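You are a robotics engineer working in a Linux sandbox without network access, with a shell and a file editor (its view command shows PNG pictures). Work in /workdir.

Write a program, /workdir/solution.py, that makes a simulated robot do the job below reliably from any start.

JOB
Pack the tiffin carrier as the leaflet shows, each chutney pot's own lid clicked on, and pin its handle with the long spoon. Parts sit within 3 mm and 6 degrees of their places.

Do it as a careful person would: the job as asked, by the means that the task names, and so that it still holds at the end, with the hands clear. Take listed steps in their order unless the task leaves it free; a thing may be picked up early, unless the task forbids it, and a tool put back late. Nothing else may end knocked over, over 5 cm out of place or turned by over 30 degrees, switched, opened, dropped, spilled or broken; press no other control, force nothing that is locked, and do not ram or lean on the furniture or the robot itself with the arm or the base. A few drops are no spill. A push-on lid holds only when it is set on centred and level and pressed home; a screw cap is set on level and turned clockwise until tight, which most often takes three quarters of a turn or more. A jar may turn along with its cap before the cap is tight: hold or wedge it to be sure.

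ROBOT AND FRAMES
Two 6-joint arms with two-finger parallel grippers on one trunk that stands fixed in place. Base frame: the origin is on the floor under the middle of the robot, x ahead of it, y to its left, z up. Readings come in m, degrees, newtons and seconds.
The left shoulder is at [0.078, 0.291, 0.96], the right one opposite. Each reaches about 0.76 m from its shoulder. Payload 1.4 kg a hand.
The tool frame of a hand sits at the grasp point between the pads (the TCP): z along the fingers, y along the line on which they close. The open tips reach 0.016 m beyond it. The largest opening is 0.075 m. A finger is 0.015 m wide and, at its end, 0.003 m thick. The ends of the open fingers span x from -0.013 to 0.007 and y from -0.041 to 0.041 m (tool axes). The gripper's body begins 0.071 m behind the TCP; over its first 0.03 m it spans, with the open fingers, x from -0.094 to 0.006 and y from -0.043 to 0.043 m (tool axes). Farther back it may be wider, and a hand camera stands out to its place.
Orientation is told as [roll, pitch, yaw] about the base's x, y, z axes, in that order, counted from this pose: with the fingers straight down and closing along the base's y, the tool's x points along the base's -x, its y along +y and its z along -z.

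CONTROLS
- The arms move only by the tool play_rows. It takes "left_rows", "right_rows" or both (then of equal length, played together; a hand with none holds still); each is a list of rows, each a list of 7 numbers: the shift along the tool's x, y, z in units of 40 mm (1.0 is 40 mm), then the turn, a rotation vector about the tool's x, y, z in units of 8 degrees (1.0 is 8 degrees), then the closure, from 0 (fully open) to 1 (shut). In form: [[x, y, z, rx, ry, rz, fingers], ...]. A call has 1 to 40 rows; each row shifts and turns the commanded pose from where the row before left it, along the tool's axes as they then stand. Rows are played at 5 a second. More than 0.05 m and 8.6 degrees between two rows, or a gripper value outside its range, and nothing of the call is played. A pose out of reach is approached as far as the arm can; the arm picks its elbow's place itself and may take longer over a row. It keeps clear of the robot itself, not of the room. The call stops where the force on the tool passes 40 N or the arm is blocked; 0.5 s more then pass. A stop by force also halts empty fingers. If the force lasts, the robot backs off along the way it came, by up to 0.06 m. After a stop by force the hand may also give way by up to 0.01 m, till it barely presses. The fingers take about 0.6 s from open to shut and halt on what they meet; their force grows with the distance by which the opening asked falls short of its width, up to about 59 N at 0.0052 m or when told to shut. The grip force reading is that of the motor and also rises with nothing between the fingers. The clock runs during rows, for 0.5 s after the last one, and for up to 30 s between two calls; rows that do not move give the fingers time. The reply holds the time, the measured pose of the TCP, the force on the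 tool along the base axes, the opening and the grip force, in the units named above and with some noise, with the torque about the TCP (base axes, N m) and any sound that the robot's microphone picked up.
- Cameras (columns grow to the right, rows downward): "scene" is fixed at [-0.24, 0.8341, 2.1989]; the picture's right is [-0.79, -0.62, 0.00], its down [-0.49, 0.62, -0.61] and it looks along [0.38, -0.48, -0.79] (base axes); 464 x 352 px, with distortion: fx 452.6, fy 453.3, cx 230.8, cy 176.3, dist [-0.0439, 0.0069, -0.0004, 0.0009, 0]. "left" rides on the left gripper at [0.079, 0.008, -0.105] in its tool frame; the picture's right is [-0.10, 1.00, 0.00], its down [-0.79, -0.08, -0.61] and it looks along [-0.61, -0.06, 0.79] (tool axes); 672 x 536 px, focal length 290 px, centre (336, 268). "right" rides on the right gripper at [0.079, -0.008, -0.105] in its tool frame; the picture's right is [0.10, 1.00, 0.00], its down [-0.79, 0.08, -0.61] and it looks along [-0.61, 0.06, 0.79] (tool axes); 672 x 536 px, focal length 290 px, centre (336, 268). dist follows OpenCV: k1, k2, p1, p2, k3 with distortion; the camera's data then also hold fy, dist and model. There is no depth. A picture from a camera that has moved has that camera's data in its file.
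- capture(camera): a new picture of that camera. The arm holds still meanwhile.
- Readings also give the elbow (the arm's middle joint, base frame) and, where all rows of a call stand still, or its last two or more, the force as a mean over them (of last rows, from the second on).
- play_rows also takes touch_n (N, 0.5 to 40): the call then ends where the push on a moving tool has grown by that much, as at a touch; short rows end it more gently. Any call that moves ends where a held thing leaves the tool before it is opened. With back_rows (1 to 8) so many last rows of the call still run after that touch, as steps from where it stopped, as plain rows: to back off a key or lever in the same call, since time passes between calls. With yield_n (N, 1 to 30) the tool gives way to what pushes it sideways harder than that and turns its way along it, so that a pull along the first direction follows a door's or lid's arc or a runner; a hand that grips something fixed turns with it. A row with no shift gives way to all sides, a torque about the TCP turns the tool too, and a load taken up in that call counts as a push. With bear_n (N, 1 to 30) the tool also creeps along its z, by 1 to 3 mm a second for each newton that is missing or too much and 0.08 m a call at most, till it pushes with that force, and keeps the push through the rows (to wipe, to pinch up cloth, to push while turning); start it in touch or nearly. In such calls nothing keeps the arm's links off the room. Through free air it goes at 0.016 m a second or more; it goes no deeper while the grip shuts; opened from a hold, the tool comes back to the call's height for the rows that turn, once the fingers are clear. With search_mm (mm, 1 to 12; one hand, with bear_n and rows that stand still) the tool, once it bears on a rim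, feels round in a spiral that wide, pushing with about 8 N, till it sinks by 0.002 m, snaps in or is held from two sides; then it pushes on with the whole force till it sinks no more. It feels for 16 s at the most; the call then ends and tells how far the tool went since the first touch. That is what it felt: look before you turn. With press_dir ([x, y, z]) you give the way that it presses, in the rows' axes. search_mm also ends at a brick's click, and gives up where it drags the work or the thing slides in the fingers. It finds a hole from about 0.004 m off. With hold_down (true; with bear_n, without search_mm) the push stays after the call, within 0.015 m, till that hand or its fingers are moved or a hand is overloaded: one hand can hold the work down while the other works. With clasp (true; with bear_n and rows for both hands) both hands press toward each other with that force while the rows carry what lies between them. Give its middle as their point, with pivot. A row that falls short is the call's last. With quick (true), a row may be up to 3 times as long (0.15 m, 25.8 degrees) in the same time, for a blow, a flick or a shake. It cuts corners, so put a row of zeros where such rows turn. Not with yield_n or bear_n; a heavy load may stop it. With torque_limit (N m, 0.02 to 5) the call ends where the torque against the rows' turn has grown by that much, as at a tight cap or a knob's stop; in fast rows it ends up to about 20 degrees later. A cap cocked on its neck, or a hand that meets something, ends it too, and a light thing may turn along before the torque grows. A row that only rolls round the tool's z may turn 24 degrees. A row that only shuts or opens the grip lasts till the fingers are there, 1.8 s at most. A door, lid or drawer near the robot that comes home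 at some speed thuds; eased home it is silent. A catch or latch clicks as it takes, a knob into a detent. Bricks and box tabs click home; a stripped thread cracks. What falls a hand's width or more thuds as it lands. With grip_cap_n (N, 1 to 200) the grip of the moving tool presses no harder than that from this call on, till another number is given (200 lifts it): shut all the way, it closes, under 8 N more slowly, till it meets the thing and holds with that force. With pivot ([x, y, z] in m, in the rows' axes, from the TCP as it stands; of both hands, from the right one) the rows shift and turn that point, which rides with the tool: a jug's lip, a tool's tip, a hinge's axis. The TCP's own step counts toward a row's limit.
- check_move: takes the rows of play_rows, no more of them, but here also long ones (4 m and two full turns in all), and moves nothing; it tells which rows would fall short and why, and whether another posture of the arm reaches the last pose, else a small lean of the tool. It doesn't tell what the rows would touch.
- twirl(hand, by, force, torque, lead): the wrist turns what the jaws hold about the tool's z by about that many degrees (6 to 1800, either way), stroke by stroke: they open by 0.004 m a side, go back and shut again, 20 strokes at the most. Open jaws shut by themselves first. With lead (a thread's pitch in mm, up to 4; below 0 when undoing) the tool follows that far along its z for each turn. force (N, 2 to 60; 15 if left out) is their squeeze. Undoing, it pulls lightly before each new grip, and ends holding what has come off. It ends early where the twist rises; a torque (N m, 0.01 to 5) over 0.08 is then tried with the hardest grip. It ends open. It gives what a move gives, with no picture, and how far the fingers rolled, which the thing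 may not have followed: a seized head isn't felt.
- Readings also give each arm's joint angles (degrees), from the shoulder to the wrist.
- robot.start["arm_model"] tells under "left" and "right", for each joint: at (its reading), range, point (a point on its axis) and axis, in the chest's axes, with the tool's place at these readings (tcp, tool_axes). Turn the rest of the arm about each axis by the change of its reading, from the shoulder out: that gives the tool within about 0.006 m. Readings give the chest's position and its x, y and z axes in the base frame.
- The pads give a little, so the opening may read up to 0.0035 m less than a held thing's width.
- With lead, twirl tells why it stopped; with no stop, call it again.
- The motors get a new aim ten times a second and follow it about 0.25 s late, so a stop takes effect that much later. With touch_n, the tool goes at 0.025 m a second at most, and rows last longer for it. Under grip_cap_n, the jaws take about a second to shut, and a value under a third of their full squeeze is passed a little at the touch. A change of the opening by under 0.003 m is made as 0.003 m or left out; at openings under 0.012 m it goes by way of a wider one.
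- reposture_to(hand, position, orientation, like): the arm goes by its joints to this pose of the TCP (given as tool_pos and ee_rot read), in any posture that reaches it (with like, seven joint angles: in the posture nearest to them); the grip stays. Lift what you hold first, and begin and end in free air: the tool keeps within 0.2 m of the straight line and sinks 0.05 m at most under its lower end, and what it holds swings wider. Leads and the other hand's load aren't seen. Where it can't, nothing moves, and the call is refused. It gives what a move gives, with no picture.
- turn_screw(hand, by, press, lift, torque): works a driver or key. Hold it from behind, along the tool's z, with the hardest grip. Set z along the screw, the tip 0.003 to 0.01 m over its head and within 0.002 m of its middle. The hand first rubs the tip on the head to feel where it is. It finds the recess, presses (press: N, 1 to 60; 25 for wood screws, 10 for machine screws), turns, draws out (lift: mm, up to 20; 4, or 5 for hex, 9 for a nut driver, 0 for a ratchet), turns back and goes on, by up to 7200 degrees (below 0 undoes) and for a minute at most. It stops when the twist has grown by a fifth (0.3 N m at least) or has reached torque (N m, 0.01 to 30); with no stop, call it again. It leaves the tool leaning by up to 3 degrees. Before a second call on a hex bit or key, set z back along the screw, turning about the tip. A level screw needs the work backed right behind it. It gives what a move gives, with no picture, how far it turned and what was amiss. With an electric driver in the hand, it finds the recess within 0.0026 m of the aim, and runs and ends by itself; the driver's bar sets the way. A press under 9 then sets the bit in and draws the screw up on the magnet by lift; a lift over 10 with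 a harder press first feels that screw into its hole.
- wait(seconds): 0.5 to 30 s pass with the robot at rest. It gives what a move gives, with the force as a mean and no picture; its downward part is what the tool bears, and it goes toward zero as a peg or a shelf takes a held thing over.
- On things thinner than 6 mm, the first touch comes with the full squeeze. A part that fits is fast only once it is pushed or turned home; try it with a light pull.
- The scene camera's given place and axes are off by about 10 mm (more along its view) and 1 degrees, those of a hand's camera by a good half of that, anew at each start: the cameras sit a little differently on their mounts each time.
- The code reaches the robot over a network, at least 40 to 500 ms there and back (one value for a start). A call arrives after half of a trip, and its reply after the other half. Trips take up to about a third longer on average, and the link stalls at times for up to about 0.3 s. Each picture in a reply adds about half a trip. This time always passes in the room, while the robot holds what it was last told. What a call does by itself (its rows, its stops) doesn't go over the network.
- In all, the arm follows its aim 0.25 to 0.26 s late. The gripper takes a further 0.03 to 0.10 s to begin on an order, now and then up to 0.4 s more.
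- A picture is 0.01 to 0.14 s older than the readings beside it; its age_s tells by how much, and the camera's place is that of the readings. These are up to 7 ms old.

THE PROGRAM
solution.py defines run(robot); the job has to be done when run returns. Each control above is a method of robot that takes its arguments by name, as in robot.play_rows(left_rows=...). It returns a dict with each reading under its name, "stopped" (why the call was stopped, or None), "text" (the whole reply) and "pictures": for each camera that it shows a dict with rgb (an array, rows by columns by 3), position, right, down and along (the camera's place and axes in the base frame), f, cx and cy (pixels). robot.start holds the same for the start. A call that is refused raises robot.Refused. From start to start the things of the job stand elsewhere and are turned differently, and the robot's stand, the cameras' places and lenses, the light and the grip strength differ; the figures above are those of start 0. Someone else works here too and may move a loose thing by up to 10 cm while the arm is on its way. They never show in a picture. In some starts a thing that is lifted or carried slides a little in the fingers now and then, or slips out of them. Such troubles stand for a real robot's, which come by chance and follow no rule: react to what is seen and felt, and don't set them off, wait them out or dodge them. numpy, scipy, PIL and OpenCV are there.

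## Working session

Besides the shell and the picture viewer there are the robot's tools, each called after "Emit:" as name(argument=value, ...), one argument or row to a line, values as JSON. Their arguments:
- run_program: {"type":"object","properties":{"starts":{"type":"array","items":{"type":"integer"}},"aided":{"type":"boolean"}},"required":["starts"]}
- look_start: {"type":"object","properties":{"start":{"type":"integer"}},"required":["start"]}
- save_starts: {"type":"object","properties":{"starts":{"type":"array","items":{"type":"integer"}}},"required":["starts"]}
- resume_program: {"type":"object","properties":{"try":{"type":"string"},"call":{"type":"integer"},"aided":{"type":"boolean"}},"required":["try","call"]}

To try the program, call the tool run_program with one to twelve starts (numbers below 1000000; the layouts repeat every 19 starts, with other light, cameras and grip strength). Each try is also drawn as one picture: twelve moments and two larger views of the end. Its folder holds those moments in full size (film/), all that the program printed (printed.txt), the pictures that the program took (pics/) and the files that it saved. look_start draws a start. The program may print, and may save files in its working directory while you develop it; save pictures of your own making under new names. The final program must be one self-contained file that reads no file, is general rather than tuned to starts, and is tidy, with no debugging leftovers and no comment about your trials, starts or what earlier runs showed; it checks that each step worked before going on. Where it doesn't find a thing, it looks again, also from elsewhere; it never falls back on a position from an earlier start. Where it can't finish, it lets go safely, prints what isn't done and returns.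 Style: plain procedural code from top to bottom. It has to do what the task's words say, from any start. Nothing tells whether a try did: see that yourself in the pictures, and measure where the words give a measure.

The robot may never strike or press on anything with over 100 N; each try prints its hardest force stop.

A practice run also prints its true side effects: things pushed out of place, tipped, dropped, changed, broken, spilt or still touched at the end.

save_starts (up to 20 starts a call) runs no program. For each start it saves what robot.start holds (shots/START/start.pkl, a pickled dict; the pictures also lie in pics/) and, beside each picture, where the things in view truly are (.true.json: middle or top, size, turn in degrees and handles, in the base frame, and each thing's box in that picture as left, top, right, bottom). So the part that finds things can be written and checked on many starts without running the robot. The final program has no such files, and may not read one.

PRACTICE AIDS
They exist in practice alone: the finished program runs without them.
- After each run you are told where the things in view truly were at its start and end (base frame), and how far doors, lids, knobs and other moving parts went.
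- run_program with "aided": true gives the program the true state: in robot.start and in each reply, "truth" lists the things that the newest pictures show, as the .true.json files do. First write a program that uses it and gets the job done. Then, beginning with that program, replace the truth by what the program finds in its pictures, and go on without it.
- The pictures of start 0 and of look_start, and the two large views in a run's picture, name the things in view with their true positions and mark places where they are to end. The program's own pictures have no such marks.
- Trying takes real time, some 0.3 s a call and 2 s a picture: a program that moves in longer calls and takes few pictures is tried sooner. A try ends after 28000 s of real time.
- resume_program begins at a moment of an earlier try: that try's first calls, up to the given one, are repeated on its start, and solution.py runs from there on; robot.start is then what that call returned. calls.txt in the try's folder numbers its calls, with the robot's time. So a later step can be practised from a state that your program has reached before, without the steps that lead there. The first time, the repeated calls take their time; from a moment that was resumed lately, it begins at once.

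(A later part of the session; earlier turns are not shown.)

```bash
cd /workdir; cat src/a_geometry.py src/b_shapes.py
```

```text
"""Packs the tiffin carrier as its leaflet shows and pins the handle with the long spoon.

Lengths are in mm and angles in degrees; a pose is a 4 x 4 matrix. One Kalman filter holds the errors of
both arms and their cameras together with the poses of all things. It is fed by fitting each thing's
outline to the edges in the hand cameras' pictures.
"""
from contextlib import contextmanager

import cv2
import numpy as np
from numpy.linalg import inv, norm
from scipy.spatial import cKDTree
from scipy.spatial.transform import Rotation

# ---------------------------------------------------------------- poses and the arm

SIDE = {"left": 1, "right": -1}
OTHER = {"left": "right", "right": "left"}
LIMITS = np.array([[-148, 173], [-88, 118], [20, 175], [-88, 88], [2, 178], [-118, 118]], float)
FRICTION = np.array([0.17, 0.42, 0.22, 0.22, 0.22, 0.2])
STIFFNESS = np.array([1400, 1400, 1400, 175, 175, 175])
LEVERS = np.array([8, 7, 6, 4, 3, 3])
DOWN = np.diag([-1.0, 1.0, -1.0])
X, Y, Z = np.eye(3)


def pose(p=(0, 0, 0), R=np.eye(3)):
    p = np.asarray(p, float)
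    T = np.zeros(np.broadcast_shapes(p.shape[:-1], R.shape[:-2]) + (4, 4))
    T[..., :3, :3], T[..., :3, 3], T[..., 3, 3] = R, p, 1
    return T


def turn(v):
    return Rotation.from_rotvec(v, degrees=True).as_matrix()


def turn_of(T):
    return Rotation.from_matrix(T[..., :3, :3]).as_rotvec(degrees=True)


def nudge(v):
    """The pose that a shift and a rotation vector, six numbers in all, stand for."""
    return pose(v[..., :3], turn(v[..., 3:]))


def spin(T, vectors):
    return vectors @ np.swapaxes(T[..., :3, :3], -1, -2)


def apply(T, points):
    return spin(T, np.asarray(points, float)) + T[..., None, :3, 3]


def dot(a, b):
    return np.einsum("...i,...i->...", a, b)


def length(vectors):
    return np.sqrt(dot(vectors, vectors))[..., None] + 1e-9


def grid(*axes):
    return np.stack(np.meshgrid(*axes, indexing="ij"), -1).reshape(-1, len(axes))


def yaw_of(T):
    return np.degrees(np.arctan2(T[1, 0], T[0, 0]))


def facing(heading, lean, tilt=0):
    """Tool axes with the fingers down, leaning out along the heading and tilted sideways."""
    angles = np.stack(np.broadcast_arrays(heading, tilt, -np.asarray(lean)), -1)
    return Rotation.from_euler("ZXY", angles, degrees=True).as_matrix() @ DOWN


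def twists(T):
    """How shifts along and turns about the axes of T move a body, told at the base frame's origin."""
    R, M = T[:3, :3], np.zeros((6, 6))
    M[:3, :3], M[3:, 3:], M[:3, 3:] = R, R, np.radians(np.cross(T[:3, 3], R.T).T)
    return M


def joints(hand, T):
    """The six joint angles that put the tool at T; out of reach, the elbow comes out under its limit."""
    s, x, z = SIDE[hand], T[..., :3, 0], T[..., :3, 2]
    wrist = T[..., :3, 3] - 166.3 * z - 44 * x - [60, 300 * s, 960]
    heading = np.arctan2(wrist[..., 1], wrist[..., 0])
    c, n = np.cos(heading), np.sin(heading)
    dip = np.arctan2(-z[..., 2], z[..., 0] * c + z[..., 1] * n)
    swing = np.arcsin(np.clip(z[..., 1] * c - z[..., 0] * n, -1, 1))
    out = np.hypot(wrist[..., 0], wrist[..., 1]) - 20 - 74 * np.cos(dip)
    up = wrist[..., 2] + 74 * np.sin(dip)
    upper, fore = 264, np.hypot(245, 60)
    bend = np.arccos(np.clip((out**2 + up**2 - upper**2 - fore**2) / (2 * upper * fore), -1, 1))
    shoulder = np.arctan2(out, up) - np.arctan2(fore * np.sin(bend), upper + fore * np.cos(bend))
    elbow = bend + np.arctan2(60, 245)
    x0 = -np.stack([np.sin(dip) * c, np.sin(dip) * n, np.cos(dip)], -1)
    roll = np.arctan2(dot(np.cross(x0, x), z), dot(x0, x))
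    return np.degrees(np.stack([-s * heading, shoulder, elbow, dip + np.pi / 2 - shoulder - elbow,
                                np.pi / 2 + s * swing, -s * roll], -1))


def chain(hand, q):
    """The tool's pose at these joint angles, with each joint's axis and a point on it."""
    s = SIDE[hand]
    p, R, axes, points = np.zeros(q.shape[:-1] + (3,)) + [60, 300 * s, 960], turn(0 * q[..., :3]), [], []
    links = [[20, 0, 0], [0, 0, 264], [245, 0, 60], [74, 0, 0], [0, 0, 0], [166.3, 0, -44]]
    for axis, angle, link in zip([-s * Z, Y, Y, Y, s * Z, -s * X], (q - [0, 0, 90, 0, 90, 0]).T, links):
        axes.append(R @ axis)
        points.append(p)
        R = R @ turn(np.multiply.outer(angle, axis))
        p = p + R @ link
    return pose(p, R @ [Z, Y, -X]), np.stack(axes, -2), np.stack(points, -2)


# ---------------------------------------------------------------- the shapes of the things


def wire(corners, across=Z, thickness=0, rounding=(0, 0, 0), step=4):
    """Samples along a plate's edge: place, direction, outward side, half thickness and radii of rounding."""
    corners, rows = np.asarray(corners, float), []
    for a, b in zip(corners, corners[1:]):
        along, n = (b - a) / norm(b - a), max(1, round(norm(b - a) / step))
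        rows += [np.r_[a + (b - a) * (k + 0.5) / n, along, np.cross(along, across), across * thickness / 2, rounding]
                 for k in range(n)]
    return np.array(rows)


def ring(radius, z, thickness=0, rounding=0, squash=1):
    """Samples round a level circle; a radius below zero makes it the edge of a hole."""
    n = 36 if abs(radius) < 40 else 90
    a = np.linspace(0, 2 * np.pi * np.sign(radius), n + 1)
    r = (radius - rounding) / np.cos(np.pi / n)
    return wire(np.c_[r * np.cos(a), r * np.sin(a), z + 0 * a], Z, thickness, rounding * np.array([1, 1, squash]), np.inf)


def both_ends(edges):
    return np.r_[edges, edges * ([-1, -1, 1] * 5)]


def slotted(x, y, low, high, slot_y, slot_low, slot_high, thickness):
    """The edges of two standing plates, at x and opposite, with a slot through each."""
    plate = [[x, y, low], [x, y, high], [x, -y, high], [x, -y, low]]
    slot = [[x, slot_y, slot_low], [x, -slot_y, slot_low], [x, -slot_y, slot_high], [x, slot_y, slot_high]]
    return both_ends(np.r_[wire(plate, X, thickness), wire(slot + slot[:1], X, thickness)])


def flanks(a, b, radius):
    """The two sides of a cylinder whose axis runs from a to b."""
    return wire([a, b, a], 0 * Z, 0, [radius] * 3)


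def pan(low, floor):
    return np.r_[ring(68.1, 45.2), ring(-64.6, 45.2), ring(67.2, low), ring(-floor, 3.3)[::2], flanks(10 * Z, 40 * Z, 67.2)]


def handle_edges():
    a = np.radians(np.linspace(90, 36, 5))
    quarter = np.r_[17 * np.c_[np.cos(a), np.sin(a)], [[59, 10], [59, 17.6], [77.5, 17.6], [77.5, 15.2], [68.4, 15.2]]]
    quarter = np.c_[quarter, np.full(len(quarter), 1.9)]
    return np.r_[both_ends(wire(np.r_[quarter * [1, -1, 1], quarter[::-1]], Z, 3.8)), ring(-11.1, 1.9, 3.8)[::2],
                 slotted(65.6, 13.1, 6, 65.8, 7.9, 22.8, 31.1, 2.8), flanks([-60, 0, 57.4], [60, 0, 57.4], 7.1)]


def spoon_edges():
    a = np.linspace(-2.6, 2.6, 25)
    stem = np.array([[64, 5.9, 12], [-103, 5.9, 12], [-108.7, 2.8, 12]])
    return np.r_[wire(np.r_[stem, stem[::-1] * [1, -1, 1]], Z, 2.85),
                 wire(np.c_[87.3 + 22 * np.cos(a), 15.7 * np.sin(a), np.full(len(a), 13.6)])]


def fingers(hand, opening):
    """The corners of both fingers' outlines as the hand's camera sees them, in the tool frame."""
    tip = [[7, 7.5, -11.2], [6.8, 2.8, 16], [7, 0, 16], [-6.3, 0.1, 16], [-36, 0.1, -31]]
    plain = [[-16, 24.8, -61.2], [7, 25, -61.2], [7, 25, -53.2]]
    racked = [[-16, 25.4, -68.1], [4.3, 25.4, -68.1], [6.7, 23.8, -49.2]]
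    return [(np.array(root + tip) + Y * opening / 2) * [1, side * SIDE[hand], 1]
            for root, side in ((plain, -1), (racked, 1))]


PAN = [(64.5, 67, 6, 45), (0, 66.5, -3, 2)]
SHAPES = {
    "carrier": dict(edges=np.r_[pan(3, 66.5), slotted(71.55, 13, 48, 173, 7.9, 156.7, 164.9, 2.7)], tubes=PAN,
                    boxes=[(x, -13, 20, x + 3, 13, 157) for x in (-73, 70)]),
    "tier": dict(edges=pan(5, 61.8), tubes=PAN + [(62, 67, 0, 7)]),
    "lid": dict(edges=np.r_[ring(67.6, 7, 3.7), ring(9.7, 25, 0, 2)[::2], ring(9.7, 9.2)[::2], flanks(11 * Z, 24 * Z, 9.7)],
                tubes=[(0, 67.5, 5, 9), (0, 9.5, 7, 26)]),
    "handle": dict(edges=handle_edges(), boxes=[(-68, -10, 0, -12, 10, 3.8), (12, -10, 0, 68, 10, 3.8)]
                   + [(-64, -y, 57.4 - z, 64, y, 57.4 + z) for y, z in ((5.6, 5.6), (7.5, 2.3))]
                   + [(x, -13, low, x + 3, 13, high) for x in (-67, 64) for low, high in ((3, 22), (32, 66))]),
    "spoon": dict(edges=spoon_edges(), boxes=[(-104, -6, 10.5, 65, 6, 13.5)]),
    "pot": dict(edges=np.r_[ring(22.1, 25.4, 0, 0.4), ring(-18.25, 25.4, 0, 0.4), ring(21.15, 3.3, 0, 3.3), flanks(4 * Z, 24 * Z, 21.15)],
                tubes=[(18.5, 21, 4, 25.5), (0, 19, 0, 15)]),
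    "cap": dict(edges=ring(25.25, 4.7, 8.9, 0.3), tubes=[(0, 25.2, 0, 9.4)]),
    "idli": dict(edges=ring(23.05, 9.6, 0, 13, 0.73), tubes=[(0, 20.5, 4.5, 14.7)]),
    "vada": dict(edges=ring(26.15, 9.95, 0, 9.8), tubes=[(0, 23.5, 3.5, 16.5)]),
}
SIZES = dict(carrier=(68, 6, 173), tier=(68, 0, 46), lid=(68, 0, 27), handle=(17, 64, 66), spoon=(8, 102, 15),  # radius, half length, height
             pot=(22, 0, 26), cap=(25.5, 0, 10), idli=(23, 0, 20), vada=(26, 0, 21))


def cloud(edges, tubes=(), boxes=()):
    """Points all over a shape, for the hands to keep clear of."""
    parts = [edges[edges[:, 6:9].any(1), :3]]
    for inner, outer, low, high in tubes:
        radii, heights = np.arange(outer + 1, inner, -15), np.linspace(high, low, 2 + int(high - low) // 15)
        parts += [ring(r, z)[::1 if z == high else 3, :3] for r in radii for z in heights]
    for box in boxes:
        parts.append(grid(*(np.linspace(a, b, 2 + int(b - a) // 8) for a, b in zip(box[:3], box[3:]))))
    return np.concatenate(parts)


STEEL, RED, GREEN, BROWN = (0.34, 0.34), (0.59, 0.22), (0.25, 0.48), (0.5, 0.33)
IDLIS = [nth + " idli" for nth in ("first", "second", "third", "fourth")]
VADAS = [nth + " vada" for nth in ("first", "second", "third")]
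TIERS = ["first tier", "second tier"]
ON_TRAY = {"left": {"green pot": GREEN, "red pot": RED, "green cap": GREEN, "red cap": RED,
                    **dict.fromkeys(TIERS + ["lid"], STEEL)},
           "right": {**dict.fromkeys(VADAS, BROWN), **dict.fromkeys(IDLIS + ["spoon", "handle"], STEEL)}}
THINGS = {**ON_TRAY["left"], **ON_TRAY["right"], "carrier": STEEL}
TABLE, TRAY, RIM = 740, 744, 754
PITCH, FLOOR = 41, 3.7  # of the stacked pans
```

```bash
cd /workdir; cat src/c_filter.py src/d_seeing.py
```

```text
# ---------------------------------------------------------------- what is known, and how well

USUAL_ERRORS = np.array([[0, 0, 0, 0, 0, 0], [-0.09, 0, 0, -0.03, 0, -0.03], [0, -0.25, -0.55, -1, -0.25, 0]])
ERROR_SPREAD = np.array([[0.7, 0.6, 0.8, 2.5, 2, 3], [0.04, 0.03, 0.04, 0.05, 0.07, 0.05], [0, 0.2, 0.25, 0.4, 0.3, 0]])
WOBBLE = np.array([0.7, 0.8, 0.7, 0.2, 0.18, 0.2])
arms, frames, belief = {}, {}, {}
chance = np.random.default_rng(0)


def unknowns(spread):
    """Adds numbers that are zero give or take their spread to the filter and returns their indices."""
    n = len(belief["mean"])
    belief["mean"] = np.pad(belief["mean"], (0, len(spread)))
    belief["cov"] = np.pad(belief["cov"], (0, len(spread)))
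    belief["cov"][n:, n:] = np.diag(np.square(spread))
    return slice(n, n + len(spread))


def joint_errors(hand, q, play):
    """How far the joints are from their readings, and the terms which that is made of:
    an offset, the side of its play that a joint rests on, and the lever of the hand's weight."""
    T, axes, points = chain(hand, q)
    lever = np.cross(axes, apply(T, [[-44, 0, -110]]) - points)[..., 2] / 300
    terms = np.stack(np.broadcast_arrays(1, play, lever), -2)
    return (terms * (USUAL_ERRORS + belief["mean"][arms[hand]["errors"]].reshape(3, 6))).sum(-2), terms


def arm_model(hand):
    """Where the tool is by the joint readings, and how that depends on the filter's numbers."""
    arm, base = arms[hand], belief["mean"][arms[hand]["base"]]
    errors, terms = joint_errors(hand, arm["q"], arm["play"])
    T, axes, points = chain(hand, arm["q"] + errors)
    J = np.zeros((6, len(belief["mean"])))
    J[:, arm["errors"]] = np.tile(np.c_[np.radians(np.cross(points + base, axes)), axes].T, 3) * terms.ravel()
    J[:3, arm["base"]] = np.eye(3)
    return pose(base) @ T, J


def locate(name):
    """The pose of a hand, camera, finger or thing, and how it depends on the filter's numbers."""
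    if name is None:
        return np.eye(4), np.zeros((6, len(belief["mean"])))
    frame = frames[name]
    T, J = arm_model(name) if name in SIDE else locate(frame["on"])
    T = T @ frame["at"] @ nudge(belief["mean"][frame["slot"]])
    J[:, frame["slot"]] = twists(T)
    return T, J


def where(name):
    return locate(name)[0]


def rides_on(name, bases):
    """Whether a thing is one of the bases or moves with one."""
    return name in THINGS and (name in bases or frames[name]["on"] in bases or rides_on(frames[name]["on"], bases))


def loosen(name, spread, about=None):
    """Lets a frame have shifted and turned by this much, along the axes of a pose or else its own."""
    slot = frames[name]["slot"]
    A = (np.eye(6) if about is None else inv(twists(where(name))) @ twists(about)) * spread
    belief["cov"][slot, slot] += A @ A.T


def put(name, T, spread, on=None, about=None):
    """Notes that a thing is at T, give or take the spread, and from now on moves with another frame."""
    frame = frames[name]
    frame.update(on=on, at=inv(where(on)) @ T, known=True, lost=False)
    belief["mean"][frame["slot"]] = belief["cov"][frame["slot"]] = belief["cov"][:, frame["slot"]] = 0
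    loosen(name, spread, about)


def forget(name):
    frames[name].update(known=False, lost=True)


def fix(name, axes):
    """Notes that along or about these of its six axes a thing is just as it was put."""
    rows = frames[name]["slot"].start + np.array(axes)
    gain = belief["cov"][:, rows] @ inv(belief["cov"][np.ix_(rows, rows)] + 0.15**2 * np.eye(len(rows)))
    belief["mean"] -= gain @ belief["mean"][rows]
    belief["cov"] -= gain @ belief["cov"][rows]


def note_joints(hand, q):
    """Follows the arm to new joint readings; the unexplained part of its error fades as it goes."""
    arm, slot = arms[hand], frames[hand]["slot"]
    kept = np.exp(-norm(q - arm["q"]) / 30 - 0.01)
    arm.update(q=q, play=np.clip(arm["play"] + (q - arm["q"]) / 0.1, -1, 1))
    belief["mean"][slot] *= kept
    belief["cov"][slot] *= kept
    belief["cov"][:, slot] *= kept
    loosen(hand, np.sqrt(1 - kept**2) * WOBBLE)


def note_readings(reply):
    for hand, arm in arms.items():
        R = Rotation.from_euler("xyz", reply[hand + "_ee_rot"], degrees=True).as_matrix() @ DOWN
        arm.update(read=pose(1000 * np.array(reply[hand + "_tool_pos"]), R), opening=1000 * reply[hand + "_opening"],
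                   force=np.array(reply[hand + "_force"]))
        note_joints(hand, joints(hand, arm["read"]))


def begin(start):
    """Sets the filter up. Whatever the joints' errors, the fingertips begin near where they are read."""
    arms.clear()
    frames.clear()
    belief.update(mean=np.zeros(0), cov=np.zeros((0, 0)))
    for hand, s in SIDE.items():
        arms[hand] = dict(errors=unknowns(ERROR_SPREAD.ravel()), base=unknowns([40] * 3), q=np.zeros(6), play=np.zeros(6),
                          sag=np.zeros(6), closure=0.0, holds=None, bears=0)
        axes = np.array([[-0.0975 * s, 0.99524, 0], [-0.78713, -0.07711 * s, -0.61195], [-0.60904, -0.05967 * s, 0.7909]])
        frames[hand] = dict(at=pose(), slot=unknowns(WOBBLE))
        frames[hand, "camera"] = dict(on=hand, at=pose([79, 8 * s, -105], axes.T), slot=unknowns([4, 4, 8, 0.3, 0.3, 0.3]))
    for name, colour in THINGS.items():
        kind = name.split()[-1]
        frames[name] = dict(SHAPES[kind], cloud=cloud(**SHAPES[kind]), size=SIZES[kind], kind=kind, colour=colour,
                            slot=unknowns([0] * 6), known=False, lost=True, on=None)
    note_readings(start)
    for hand, arm in arms.items():
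        arm["aim"] = arm["read"]
        J = (inv(twists(arm["read"])) @ arm_model(hand)[1])[:3]
        belief["cov"] -= belief["cov"] @ J.T @ inv(J @ belief["cov"] @ J.T + 7**2 * np.eye(3)) @ J @ belief["cov"]


# ---------------------------------------------------------------- seeing

SLANTS = 12


def project(picture, points):
    return picture["f"] * points[..., :2] / np.maximum(points[..., 2:], 1) + picture["centre"]


def nearest_edges(rgb):
    """The picture's edge points, and for each slant of edge and each pixel the index of the nearest one."""
    mix = np.array([[0.33, 0.33, 0.33], [0.8, -0.8, 0], [0.35, 0.35, -0.7]], np.float32)
    smooth = cv2.GaussianBlur(cv2.transform(np.sqrt(rgb.astype(np.float32) + 10) * 20, mix), (0, 0), 0.8)
    du, dv = cv2.Sobel(smooth, -1, 1, 0, scale=1 / 8), cv2.Sobel(smooth, -1, 0, 1, scale=1 / 8)
    a, b = dot(du, du) - dot(dv, dv), 2 * dot(du, dv)
    size, slant = np.sqrt(np.hypot(a, b)), np.arctan2(b, a) / 2
    across = np.dstack([np.cos(slant), np.sin(slant)])
    pixels = np.dstack(np.indices(size.shape, np.float32)[::-1])
    ahead, behind = (cv2.remap(size, pixels + way * across, None, cv2.INTER_CUBIC) for way in (1, -1))
    floor = np.maximum(max(0.8, 2 * np.median(size)), 0.25 * cv2.dilate(size, np.ones((7, 7))))
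    peak = (size > ahead) & (size > behind) & (size > floor)
    shift = (ahead - behind)[peak] / (4 * size - 2 * ahead - 2 * behind)[peak]
    points, nearest = pixels[peak] + shift[:, None] * across[peak], []
    for k in range(SLANTS):
        alike = np.abs(np.cos(slant[peak] - np.pi * k / SLANTS)) > 0.95
        blank = np.ones(size.shape, np.uint8)
        blank[peak] = ~alike
        labels = cv2.distanceTransformWithLabels(blank, cv2.DIST_L2, 5, labelType=cv2.DIST_LABEL_PIXEL)[1]
        nearest.append(np.r_[0, np.flatnonzero(alike)].astype(np.int32)[labels])
    return points, np.array(nearest)


def prepare(hand, shot):
    points, nearest = nearest_edges(shot["rgb"])
    smooth = cv2.blur(shot["rgb"].astype(np.float32), (3, 3)) + 1
    light = np.log(cv2.GaussianBlur(shot["rgb"].astype(np.float32), (0, 0), 0.7) + 5).mean(2)
    return dict(hand=hand, f=shot["f"], centre=np.array([shot["cx"], shot["cy"]]) - 0.5, points=points, nearest=nearest, light=light,
                tint=smooth[..., :2] / smooth.sum(2, keepdims=True), free=np.pad(np.ones(np.subtract(smooth.shape[:2], 8), np.uint8), 4))


def mask_hands(picture):
    """Marks the pixels that the hands cover."""
    for hand, arm in arms.items():
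        opening, to_camera = arm["opening"], inv(where((picture["hand"], "camera"))) @ where(hand)
        parts = [grid([-94, -12], [-45, 45], [-64, -125]), grid([-76, -12], [-32, 32], [-125, -200]),
                 grid([-12, 100], [-14, 14], [-104, -130]),
                 grid([-20, 7], SIDE[hand] * (opening / 2 + np.array([25, -34])), [-61, -74])]
        for corners in fingers(hand, opening):
            parts += [corners[3:], np.r_[corners[:4], corners[-2:], corners[-1:] - [44, 0, 37]]]
        for corners in (apply(to_camera, part) for part in parts):
            if corners[:, 2].min() > 15:
                hull = cv2.convexHull(np.int32(project(picture, corners).round()))
                cv2.fillConvexPoly(picture["free"], hull, 0)
                cv2.polylines(picture["free"], [hull], True, 0, 7)


def outline(picture, edges, T):
    """Where the edges of a thing at T, in the camera's frame, show: as the thing's own points and
    outward sides, and as places and outward directions in the picture."""
    eye = inv(T)[..., None, :3, 3]
    points, along, out, half, rounding = np.split(edges, [3, 6, 9, 12], 1)
    side = np.cross(along, points - eye)
    distance = length(side)
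    outward = side * np.sign(dot(side, out) + 1e-9)[..., None] / distance
    lean = np.minimum(length(rounding * outward) / distance, 1)
    side = outward * np.sqrt(1 - lean**2) + lean * np.cross(along, side) / distance
    points = points + np.sign(dot(side, half))[..., None] * half + rounding**2 * side / length(rounding * side)
    across = spin(T, side)[..., :2]
    return points, side, project(picture, apply(T, points)), across


def pixel(picture, places):
    height, width = picture["free"].shape
    return (np.clip(places[..., 1] + 0.5, 0, height - 1).astype(int),
            np.clip(places[..., 0] + 0.5, 0, width - 1).astype(int))


def offsets(picture, places, across):
    """The steps from these places to the nearest edges of like slant; far for places out of sight."""
    slant = np.rint(np.arctan2(across[..., 1], across[..., 0]) * SLANTS / np.pi).astype(int) % SLANTS
    v, u = pixel(picture, places)
    return np.where(picture["free"][v, u, None], picture["points"][picture["nearest"][slant, v, u]] - places, 1000)


def hidden(points, eye):
    """Which points a known thing hides from the eye."""
    result, skin = np.zeros(len(points), bool), 0.7
    for name in THINGS:
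        if not frames[name]["lost"]:
            back = inv(where(name))
            p = apply(back, points)
            ray = spin(back, eye - points) + 1e-9
            for box in frames[name].get("boxes", []):
                a, b = (np.add(box[:3], skin) - p) / ray, (np.subtract(box[3:], skin) - p) / ray
                result |= np.minimum(a, b).max(1).clip(0) < np.maximum(a, b).min(1).clip(None, 1)
            for inner, outer, low, high in frames[name].get("tubes", []):
                ends = np.sort(np.clip(([[low + skin], [high - skin]] - p[:, 2]) / ray[:, 2], 0, 1), 0)
                closest = np.clip(-dot(p[:, :2], ray[:, :2]) / dot(ray[:, :2], ray[:, :2]), *ends)
                radii = norm(p[:, :2] + np.vstack([ends, closest])[..., None] * ray[:, :2], axis=-1)
                result |= (ends[0] < ends[1]) & (radii[2] < outer - skin) & (radii.max(0) > inner + skin)
    return result


def in_sight(picture, name):
    """Those edges of a thing or finger that the picture should show."""
    camera, T, edges = where((picture["hand"], "camera")), where(name), frames[name]["edges"]
    points, _, places, _ = outline(picture, edges, inv(camera) @ T)
    free = picture["free"][pixel(picture, places)] > 0
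    return edges[free][~hidden(apply(T, points[free]), camera[:3, 3])] if free.any() else edges[free]


def with_load(picture, name):
    """The edges, all or those in a picture's sight, of a thing and of whatever sits at a well known place on it."""
    parts = [in_sight(picture, name) if picture else frames[name]["edges"]]
    for other in THINGS:
        slot = frames[other]["slot"]
        if frames[other]["on"] == name and not frames[other]["lost"] and belief["cov"][slot, slot][:3, :3].trace() < 2:
            edges, T = with_load(picture, other), inv(where(name)) @ where(other)
            parts.append(np.c_[apply(T, edges[:, :3]), spin(T, edges[:, 3:12].reshape(-1, 3)).reshape(-1, 9), edges[:, 12:]])
    return np.concatenate(parts)


def tinted(picture, name, places, across):
    """Whether the picture has the thing's colour just inside these places of its outline."""
    return norm(picture["tint"][pixel(picture, places - 2 * across)] - frames[name]["colour"], axis=-1) < 0.1


def fit(picture, name, edges, need=0.47, tint=0):
    """Fits these edges of a thing to the picture near where it is thought to be. If the needed share of them
    is found, the filter learns from it. Returns the share, or None for a thing that is out of sight."""
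    if len(edges) < max(12, 0.12 * len(frames[name]["edges"])):
        return None
    (camera, by_camera), (T, by_thing) = locate((picture["hand"], "camera")), locate(name)
    J = inv(twists(T)) @ (by_thing - by_camera)
    root = np.linalg.cholesky(J @ belief["cov"] @ J.T + 1e-6 * np.eye(6))
    T = inv(camera) @ T
    zoom = picture["f"] / np.median(norm(apply(T, edges[:, :3]), axis=1))
    doubt, blur = (norm(root[:3]) + np.radians(norm(root[3:])) * np.abs(edges[:, :3]).max()) * zoom, np.hypot(1, 0.7 * zoom)
    count = int(np.clip(6 * doubt, 24, 120))
    guesses = chance.normal(size=(count, 6)) * np.sqrt(np.linspace(0, 5, count))[:, None]
    for slack in blur + np.array([doubt / 3, doubt / 5, doubt / 10, 0.7, 0.3, 0, 0]):
        tried = T @ nudge(guesses @ root.T)
        points, side, places, across = outline(picture, edges, tried)
        steps = offsets(picture, places, across)
        miss = dot(steps, across / length(across))
        found = 1 / (1 + (0.8 * miss**2 + 0.2 * dot(steps, steps)) / (1.5 * slack)**2)**2
        slope = np.concatenate([side, np.radians(np.cross(points, side))], -1) @ root
        slope *= picture["f"] / apply(tried, points)[..., 2:].clip(20) / length(across)
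        weighted = np.swapaxes(slope * found[..., None], 1, 2) * 8 / blur**2 / np.sqrt(len(edges) + 10)
        firmness = weighted @ slope + np.eye(6)
        guesses = guesses + np.linalg.solve(firmness, weighted @ miss[..., None] - guesses[..., None])[..., 0]
    shares = found.sum(1) / (len(edges) + 4) - 0.005 * dot(guesses, guesses)
    best = np.argmax(shares)
    share = shares[best] * (norm(guesses[best]) < 7)
    if tint and tinted(picture, name, places[best], across[best]).mean() < tint:
        share = 0
    if share >= need:
        gain = belief["cov"] @ J.T @ inv(root).T
        belief["mean"] += gain @ guesses[best]
        belief["cov"] -= gain @ (np.eye(6) - inv(firmness[best])) @ gain.T
    DEBUG.append((name, round(float(share), 2), round(float(norm(guesses[best])), 1), round(doubt)))  #D
    return share


def sharpness(picture, name, poses):
    """How much of a sharp step in brightness lies along a thing's outline at each of the poses; smooth shading counts for nothing."""
    edges = in_sight(picture, name)
    if not len(edges):
        return np.zeros(len(poses))
    _, _, places, across = outline(picture, edges, inv(where((picture["hand"], "camera"))) @ poses)
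    a, b, c, d = (cv2.remap(picture["light"], np.float32(places + k * across / length(across)), None, cv2.INTER_LINEAR) for k in (-3, -1, 1, 3))
    return np.tanh(5 * np.abs(c - b - (d - a) / 3)).sum(1)


def vacant(name, spots):
    """Those spots, each a shift and a rotation vector, at which no other thing of about this one's size is."""
    radius = frames[name]["size"][0]
    for other in THINGS:
        room = radius + frames[other]["size"][0] - 8
        if not frames[other]["lost"] and not rides_on(other, [name]) and abs(frames[other]["size"][0] - radius) < 30:
            spots = spots[norm((spots[:, :3] - where(other)[:3, 3]) / [room, room, 16], axis=1) > 1]
    return spots


def likeness(picture, camera, name, spots, blur=4.5):
    """How well a thing at each of the spots matches the edges and colours of a picture taken from this pose."""
    edges = with_load(None, name)
    edges, scores = edges[::1 + (len(edges) + len(frames[name]["edges"])) // 100], np.zeros(len(spots))
    for first in range(0, len(spots), 2000):
        tried = inv(camera) @ nudge(spots[first:first + 2000])
        _, _, places, across = outline(picture, edges, tried)
        steps = offsets(picture, places, across) * tried[:, 2:3, 3:].clip(100) / picture["f"] / blur
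        scores[first:first + 2000] = (tinted(picture, name, places - blur / 2 * across, across) / (1 + dot(steps, steps))).mean(1)
    return scores


def find(picture, name, spots, spread=(6, 6, 0.2, 0.2, 0.2, 4), need=0.7):
    """Searches the picture for a thing near any of the spots. Of a plain shape, more has to show."""
    frame, spots = frames[name], vacant(name, spots)
    before = dict(frame), {key: value.copy() for key, value in belief.items()}
    scores = likeness(picture, where((picture["hand"], "camera")), name, spots)
    plain = len(frame["edges"]) < 300
    need, best = need + 0.08 * (name == "spoon") if plain else 0.55, None
    for _ in range(min(8, len(spots))):
        spot = spots[np.argmax(scores)]
        scores[norm(spots - spot, axis=1) < 15 + frame["size"][1] / 3] = 0
        put(name, nudge(spot), spread)
        edges = with_load(picture, name)
        share = (fit(picture, name, edges, need=2, tint=0.4) or 0) * min(1, (1.25 if plain else 3) * len(edges) / len(frame["edges"]))
        if share > need:
            need, best = share, spot
    if best is not None:
        packed = name != "carrier" and not frames["carrier"]["lost"] and norm(best[:2] - where("carrier")[:2, 3]) < 60
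        put(name, nudge(best), spread, "carrier" if packed else None)
        if fit(picture, name, with_load(picture, name), need - 0.05) >= need - 0.05:
            return True
    frame.update(before[0])
    belief.update(before[1])
    return False


DEBUG = []  #D
```

```bash
cd /workdir; cat src/e_moving.py
```

```text
# ---------------------------------------------------------------- moving

OPEN, ARM_ROOM = 75, 78


@contextmanager
def mishaps_noted(robot):
    """Lets the program go on after a move that was stopped, refused or given up."""
    try:
        yield
    except (RuntimeError, robot.Refused) as mishap:
        print("Mishap:", mishap)
        LOG("MISHAP", mishap)  #D


def angles_for(hand, T):
    """The true joint angles that put the tool at T."""
    mean = belief["mean"]
    return joints(hand, pose(-mean[arms[hand]["base"]]) @ T @ inv(nudge(mean[frames[hand]["slot"]])))


def pose_at(hand, q):
    mean = belief["mean"]
    return pose(mean[arms[hand]["base"]]) @ chain(hand, q)[0] @ nudge(mean[frames[hand]["slot"]])


def reach(hand, T):
    """How many degrees the joints stay inside their limits with the tool at T. The last degrees of a
    stretching elbow add little reach and count for less."""
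    true = angles_for(hand, T)
    q = true - belief["mean"][arms[hand]["errors"]][:6]
    spare = np.minimum(q, true) - LIMITS[:, 0]
    spare[..., 2] *= np.abs(spare[..., 2]) / 100
    return np.minimum(spare, LIMITS[:, 1] - q).min(-1)


def links(hand, T):
    """Points along the middle of the arm, from the shoulder to the wrist, with the tool at T."""
    points = chain(hand, joints(hand, T))[2]
    return np.concatenate(np.linspace(points[..., 1:4, :], points[..., 2:5, :], 6), -2)


def arm_cloud(hand, T):
    """Points all over an arm and its hand whose tool is at T."""
    half, ball = arms[hand]["opening"] / 2, np.r_[np.eye(3), -np.eye(3), grid(*[[-0.58, 0.58]] * 3)]
    gripper = np.r_[grid([-94, -44, 7], [-half - 30, 0, half + 30], [-55, -100]), grid([0], [-half, half], [16, -20]),
                    grid([50, 100], [0], [-117]), grid([-80, -8], [-36, 36], [-140, -190])]
    middle = links(hand, T)
    return np.concatenate([apply(T, gripper)] + [middle + ARM_ROOM * way for way in ball], -2)


def obstacles(hand, but=()):
    """Points on the other arm and on all things that this hand does not hold."""
    things = [name for name in THINGS if frames[name]["known"] and not rides_on(name, [hand, *but])]
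    return np.concatenate([arm_cloud(OTHER[hand], where(OTHER[hand]))] + [apply(where(name), frames[name]["cloud"]) for name in things])


def hand_gap(hand, T, opening, points):
    """The least distance from the fingers, gripper, camera and wrist, at each of the poses T, to the points,
    and from the gripper and camera to the height of the trays' rims."""
    gaps = []
    for part in np.array_split(T, 1 + len(T) // 50):
        near = cKDTree(apply(part, [[-10, 0, -80]])[:, 0]).query(points)[0] < 175
        x, y, z = np.moveaxis(apply(inv(part), points[near]), -1, 0).astype(np.float32)
        roll = np.radians(SIDE[hand] * joints(hand, part)[:, 5:]).astype(np.float32)
        ahead = -(x + 44) * np.cos(roll) - y * np.sin(roll)
        out, axis = np.abs(y) - opening / 2, np.hypot(x + 44, y)
        back = np.minimum(out - 2.8 - 0.17 * (16 - z), 0.92 * (out - 7.5 + 0.43 * (z + 11.2)))
        rear = np.minimum(0.75 * (-x - 6.3 - 0.87 * (16 - z)), 0.95 * (z + 39 - 0.32 * (x + 56)))
        solids = [(-out, out - 25.5, back, rear, np.abs(x + 43.5) - 50.5, z - 16, -70 - z),
                  (np.abs(x + 43.5) - 50.5, out - 25.5, np.abs(z + 64) - 5),
                  (np.abs(x + 44) - 50, np.abs(y) - 43, np.abs(z + 86) - 15),
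                  (axis - 32, z + 85),
                  (np.abs(x - 30) - 72, np.abs(y - 6 * SIDE[hand]) - 13, np.abs(z + 117) - 14),
                  (np.abs(ahead - 50) - 50, np.sqrt(np.abs(axis**2 - ahead**2) + (z + 166)**2) - 32)]
        gaps.append(np.min([np.max(faces, 0) for faces in solids], (0, 2), initial=50))
    lowest = apply(T, [[-94, -60, -50], [-94, 60, -50], [100, 0, -105]])[..., 2].min(1)
    return np.minimum(np.concatenate(gaps), lowest - RIM)


def clearance(hand, T, points):
    """The least distance from the arm and what it holds, at each of the poses T, to the points, the trays and the trunk."""
    arm = arms[hand]
    corners = np.r_[grid([-6, 7], [-40, 40], [16]), grid([-94], [-60, 60], [-50]), [[100, 0, -105]]]
    overhead = cKDTree(points[points[:, 2] > TABLE + 180])
    gaps = np.minimum(hand_gap(hand, T, arm["opening"], points), overhead.query(links(hand, T))[0].min(1) - ARM_ROOM)
    if arm["holds"]:
        load, (radius, half, height) = inv(where(hand)) @ where(arm["holds"]), frames[arm["holds"]]["size"]
        near = cKDTree((T @ load)[:, :3, 3]).query(points)[0] < radius + half + height + 50
        x, y, z = np.moveaxis(apply(inv(T @ load), points[near]), -1, 0).astype(np.float32)
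        gaps = np.minimum(gaps, np.max([np.hypot((np.abs(x) - half).clip(0), y) - radius, -z, z - height - 40], 0).min(1, initial=50))
        corners = np.r_[corners, apply(load, np.r_[ring(radius, 0)[::6, :3] + half * X, [-(radius + half) * X]])]
    x, _, z = np.moveaxis(apply(T, corners), -1, 0)
    return np.minimum(gaps, np.min([z - RIM, x - 110, np.maximum(x - 152, z - 875)], (0, 2)))


def play(robot, hand, aims, **options):
    """Sends the commanded pose through the aims, in rows that are cut and rounded as the robot takes them."""
    arm, rows, passed = arms[hand], [], [arms[hand]["aim"]]
    for aim in aims:
        gap = inv(passed[-1]) @ aim
        count = 1 + int(max(norm(gap[:3, 3]) / 40, norm(turn_of(gap)) / 8))
        for part in line(passed[-1], aim, np.arange(1, count + 1) / count):
            step = inv(passed[-1]) @ part
            step = np.r_[step[:3, 3].round(1), turn_of(step).round(2)]
            passed.append(passed[-1] @ nudge(step))
            rows.append([*(step / [40, 40, 40, 8, 8, 8]).tolist(), arm["closure"]])
    for first in range(0, len(rows), 40):
        reply = robot.play_rows(**{hand + "_rows": rows[first:first + 40]}, **options)
        arm["aim"] = passed[min(first + 40, len(rows))]
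        if reply["stopped"] or "out of reach" in reply["text"]:
            note_readings(reply)
            arm["aim"] = arm["read"]
            raise RuntimeError(reply["stopped"] or f"the {hand} arm fell short")
    return reply


def drive(robot, hand, path, free=True, push=0):
    """Takes the joints through a path of true angles. Each is commanded ahead by its friction, by what the
    hand bears or pushes down with, and by the rest of its sag, which is learnt from moves that end in free air."""
    arm = arms[hand]
    ways, sides = [np.zeros(6)], [arm["play"]]
    for step in np.diff(path, axis=0, prepend=[angles_for(hand, where(hand))]):
        ways.append(np.clip(ways[-1] + step / 0.2, -1, 1))
        sides.append(np.clip(sides[-1] + step / 0.1, -1, 1))
    readings = path - joint_errors(hand, path, np.array(sides[1:]))[0]
    T, axes, points = chain(hand, path)
    levers = np.cross(axes, (T @ inv(where(hand)) @ where(arm["holds"] or hand))[:, None, :3, 3] - points)[..., 2]
    ahead = arm["sag"] + np.array(ways[1:]) * FRICTION + levers * np.c_[arm["bears"] - push] / STIFFNESS
    reply = play(robot, hand, chain(hand, readings + ahead)[0])
    if len(path) > 2:
        note_joints(hand, readings[-1] - np.clip(readings[-1] - readings[max(0, len(path) - 6)], -2, 2))
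    note_readings(reply)
    LOG("drive", hand, len(path), "miss", readings[-1] - arm["q"], "way", ways[-1].round(1), "sag", arm["sag"], "ld", (levers[-1] * arm["bears"] / STIFFNESS)[1:5], "err", (where(hand) - pose_at(hand, path[-1]))[:3, 3].round(1), "F", arm["force"], "op %.1f" % arm["opening"], reply["stopped"] or "", file="moves.txt")  #D
    if free:
        miss = readings[-1] - arm["q"]
        arm["sag"] = np.clip(arm["sag"] + 0.6 * miss - 0.35 * miss.clip(-0.4, 0.4), -1, 1)
    return reply


def line(A, B, shares):
    shares = np.asarray(shares)[:, None]
    return pose(A[:3, 3] + shares * (B - A)[:3, 3], A[:3, :3] @ turn(shares * turn_of(inv(A) @ B)))


def distance(A, B):
    """How far two poses are apart, a degree counting as a millimetre."""
    return np.hypot(norm((A - B)[..., :3, 3], axis=-1), norm(turn_of(inv(A) @ B), axis=-1))


def eased(n):
    return (1 - np.cos(np.pi * np.arange(1, n + 1) / n)) / 2


def follow(robot, hand, way, free=True, push=0):
    """Takes the tool through these poses, one to a row."""
    if reach(hand, way).min() < -0.2:
        raise RuntimeError(f"the {hand} arm cannot reach")
    return drive(robot, hand, angles_for(hand, way), free, push)


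def slide(robot, hand, T, pace=4, free=True):
    """Moves the tool straight to T, by about so many mm a row."""
    now = where(hand)
    return follow(robot, hand, line(now, T, eased(int(distance(now, T) / pace) + 1)), free)


def settle(robot, hand, T, slack=(0.8, 0.8, 1.4), marks=((0, 0, 10),)):
    """Corrects the tool in free air till these points of it are within the slack of their places at T."""
    misses = []
    for attempt in range(12):
        misses.append((apply(where(hand), marks) - apply(T, marks)) / slack)
        if length(misses[-1]).max() < 0.9 + 0.08 * attempt and norm(turn_of(inv(T) @ where(hand))) < 1:
            break
        if attempt > 1 and length(np.mean(misses[-2:], 0)).max() > 4:
            arms[hand]["sag"] = np.zeros(6)
            raise RuntimeError(f"something is in the {hand} hand's way")
        slide(robot, hand, T, 3)
    LOG("settle", hand, attempt, (apply(where(hand), marks) - apply(T, marks)).ravel(), turn_of(where(hand) @ inv(T)))  #D


def detours(hand, ends, count=900):
    """Postures scattered about and above the straight way between two poses."""
    plain, sizes = line(*ends, chance.uniform(-0.5, 1.5, count).clip(0, 1)), chance.random((count, 1))**2
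    poses = pose(plain[:, :3, 3] + np.outer(chance.uniform(0, 220, count), Z) + sizes * chance.normal(0, 110, (count, 3)),
                 turn(sizes**2 * chance.normal(0, [8, 8, 70], (count, 3))) @ plain[:, :3, :3])
    limits = LIMITS + belief["mean"][arms[hand]["errors"]][:6, None] + [[60, -60], [45, -3], [15, -15], [4, -3], [4, -4], [4, -4]]
    return np.clip(angles_for(hand, poses), *limits.T)


def span(a, b):
    """About how far the hand goes between two postures."""
    return norm((a - b) * LEVERS, axis=-1)


def tightened(hand, route, is_free):
    """The route without needless corners. With a load, the rest are drawn in, down and away from the table's edge."""
    kept, load = [0], inv(where(hand)) @ where(arms[hand]["holds"] or hand)
    while (at := kept[-1]) < len(route) - 1:
        kept.append(next(k for k in reversed(range(len(route))) if k == at + 1 or is_free(route[at], route[k])))
    route = np.array(route)[kept]

    def cost(route):
        x, _, z = (pose_at(hand, route) @ load)[:, :3, 3].T
        return span(route[1:], route[:-1]).sum() + 3 * z.max() - 3 * x.min()

    for k in chance.integers(1, len(route) - 1, 150) if len(route) > 2 and arms[hand]["holds"] else []:
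        other, sides = route.copy(), route[[k - 1, k + 1]]
        other[k] += chance.random() * (chance.random(2) @ (sides - route[k]) / 3 + chance.normal(0, 20, 6) / LEVERS)
        if cost(other) < cost(route) - 3 and reach(hand, pose_at(hand, other[k])) > 2 and all(is_free(q, other[k]) for q in sides):
            route = other
    return route


def travel(robot, hand, T):
    """Takes the tool to T, clear of everything and with its load level. Routes grow from both ends till they meet."""
    ends, points, held = np.array([where(hand), T]), obstacles(hand), arms[hand]["holds"]
    (first, last), at_ends, ups = angles_for(hand, ends), clearance(hand, ends, points) - 2, ends[:, 2, :3]

    def free_part(a, b, leeway):
        path = np.linspace(a, b, int(span(a, b) / 7) + 2)
        poses = pose_at(hand, path[1:])
        needed = np.min(at_ends + norm(poses[:, None, :3, 3] - ends[:, :3, 3], axis=-1) / 15, 1, initial=20)
        tipping = np.degrees(norm(poses[:, None, 2, :3] - ups, axis=-1).sum(1) - norm(ups[1] - ups[0])) / 2 if held else 0
        return path[:1 + np.argmax(np.r_[np.maximum(needed - clearance(hand, poses, points), tipping - 12) > leeway, True])]

    trees = [[first]], [[last]]
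    for k, target in enumerate([last, *detours(hand, ends)] if reach(hand, T) > -0.2 else []):
        leeway, halves = k / 150, {}
        for side in k % 2, 1 - k % 2:
            route = min(trees[side], key=lambda route: span(route[-1], target) * chance.uniform(1, 2))
            path = free_part(route[-1], target, leeway)
            trees[side].extend(route + [q] for q in path[-3:1:-7])
            target, halves[side] = path[-1], route + [path[-1]]
        if span(halves[0][-1], halves[1][-1]) < 1:
            break
    else:
        LOG("travel", hand, T[:3, 3], "legs", 0, "tried", 999, "FAILED", "ends", at_ends + 2)  #D
        raise RuntimeError(f"the {hand} hand has no free way")
    route = tightened(hand, halves[0] + halves[1][::-1], lambda a, b: span(free_part(a, b, leeway)[-1], b) < 1)
    legs = [a + np.outer(eased(int(span(a, b) / (14 if held else 20)) + 3), b - a) for a, b in zip(route, route[1:])]
    LOG("travel", hand, T[:3, 3], "legs", len(legs), "tried", k, "ends", at_ends + 2)  #D
    drive(robot, hand, np.concatenate(legs))


def rest(robot, hand):
    T = pose([330, 350 * SIDE[hand], 950], facing(0, 5))
    if distance(where(hand), T) > 20:
        travel(robot, hand, T)


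def grip(robot, hand, opening, force=200):
    arms[hand]["closure"] = float(np.clip(1 - opening / OPEN, 0, 1))
    note_readings(play(robot, hand, [arms[hand]["aim"]] * 3, grip_cap_n=force))
    LOG("grip", hand, "%.1f" % opening, force, "-> %.1f" % arms[hand]["opening"], DEV['rec'][-1][2][hand + '_finger_force'])  #D


def viewpoint(hand, target, heading, lean, away, slant=0.3, tilt=0, shun=()):
    """The reachable, free pose that comes nearest to looking at the target in this way, mirrored for the right hand."""
    changes = grid(range(-60, 61, 15), range(-24, 41, 8), range(-30, 121, 30), [-0.15, 0, 0.15], [-15, 0, 15])
    options = changes[np.argsort(norm(changes / [15, 8, 30, 0.12, 10], axis=1))] + [heading, lean, away, slant, tilt]
    R = facing(SIDE[hand] * options[:, 0], options[:, 1], SIDE[hand] * options[:, 4])
    sight = np.c_[-options[:, 3], 0 * options[:, 3], np.sqrt(1 - options[:, 3]**2)] * options[:, 2:3] + [79, 0, -105]
    poses, points = pose(target - (R @ sight[..., None])[..., 0], R), np.concatenate([obstacles(hand), *shun])
    poses = poses[reach(hand, poses) > 5]
    for first in range(0, len(poses), 50):
        free = clearance(hand, poses[first:first + 50], points) > 28
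        if free.any():
            return poses[first + np.argmax(free)]
    raise RuntimeError(f"the {hand} camera has no place to look from")
```

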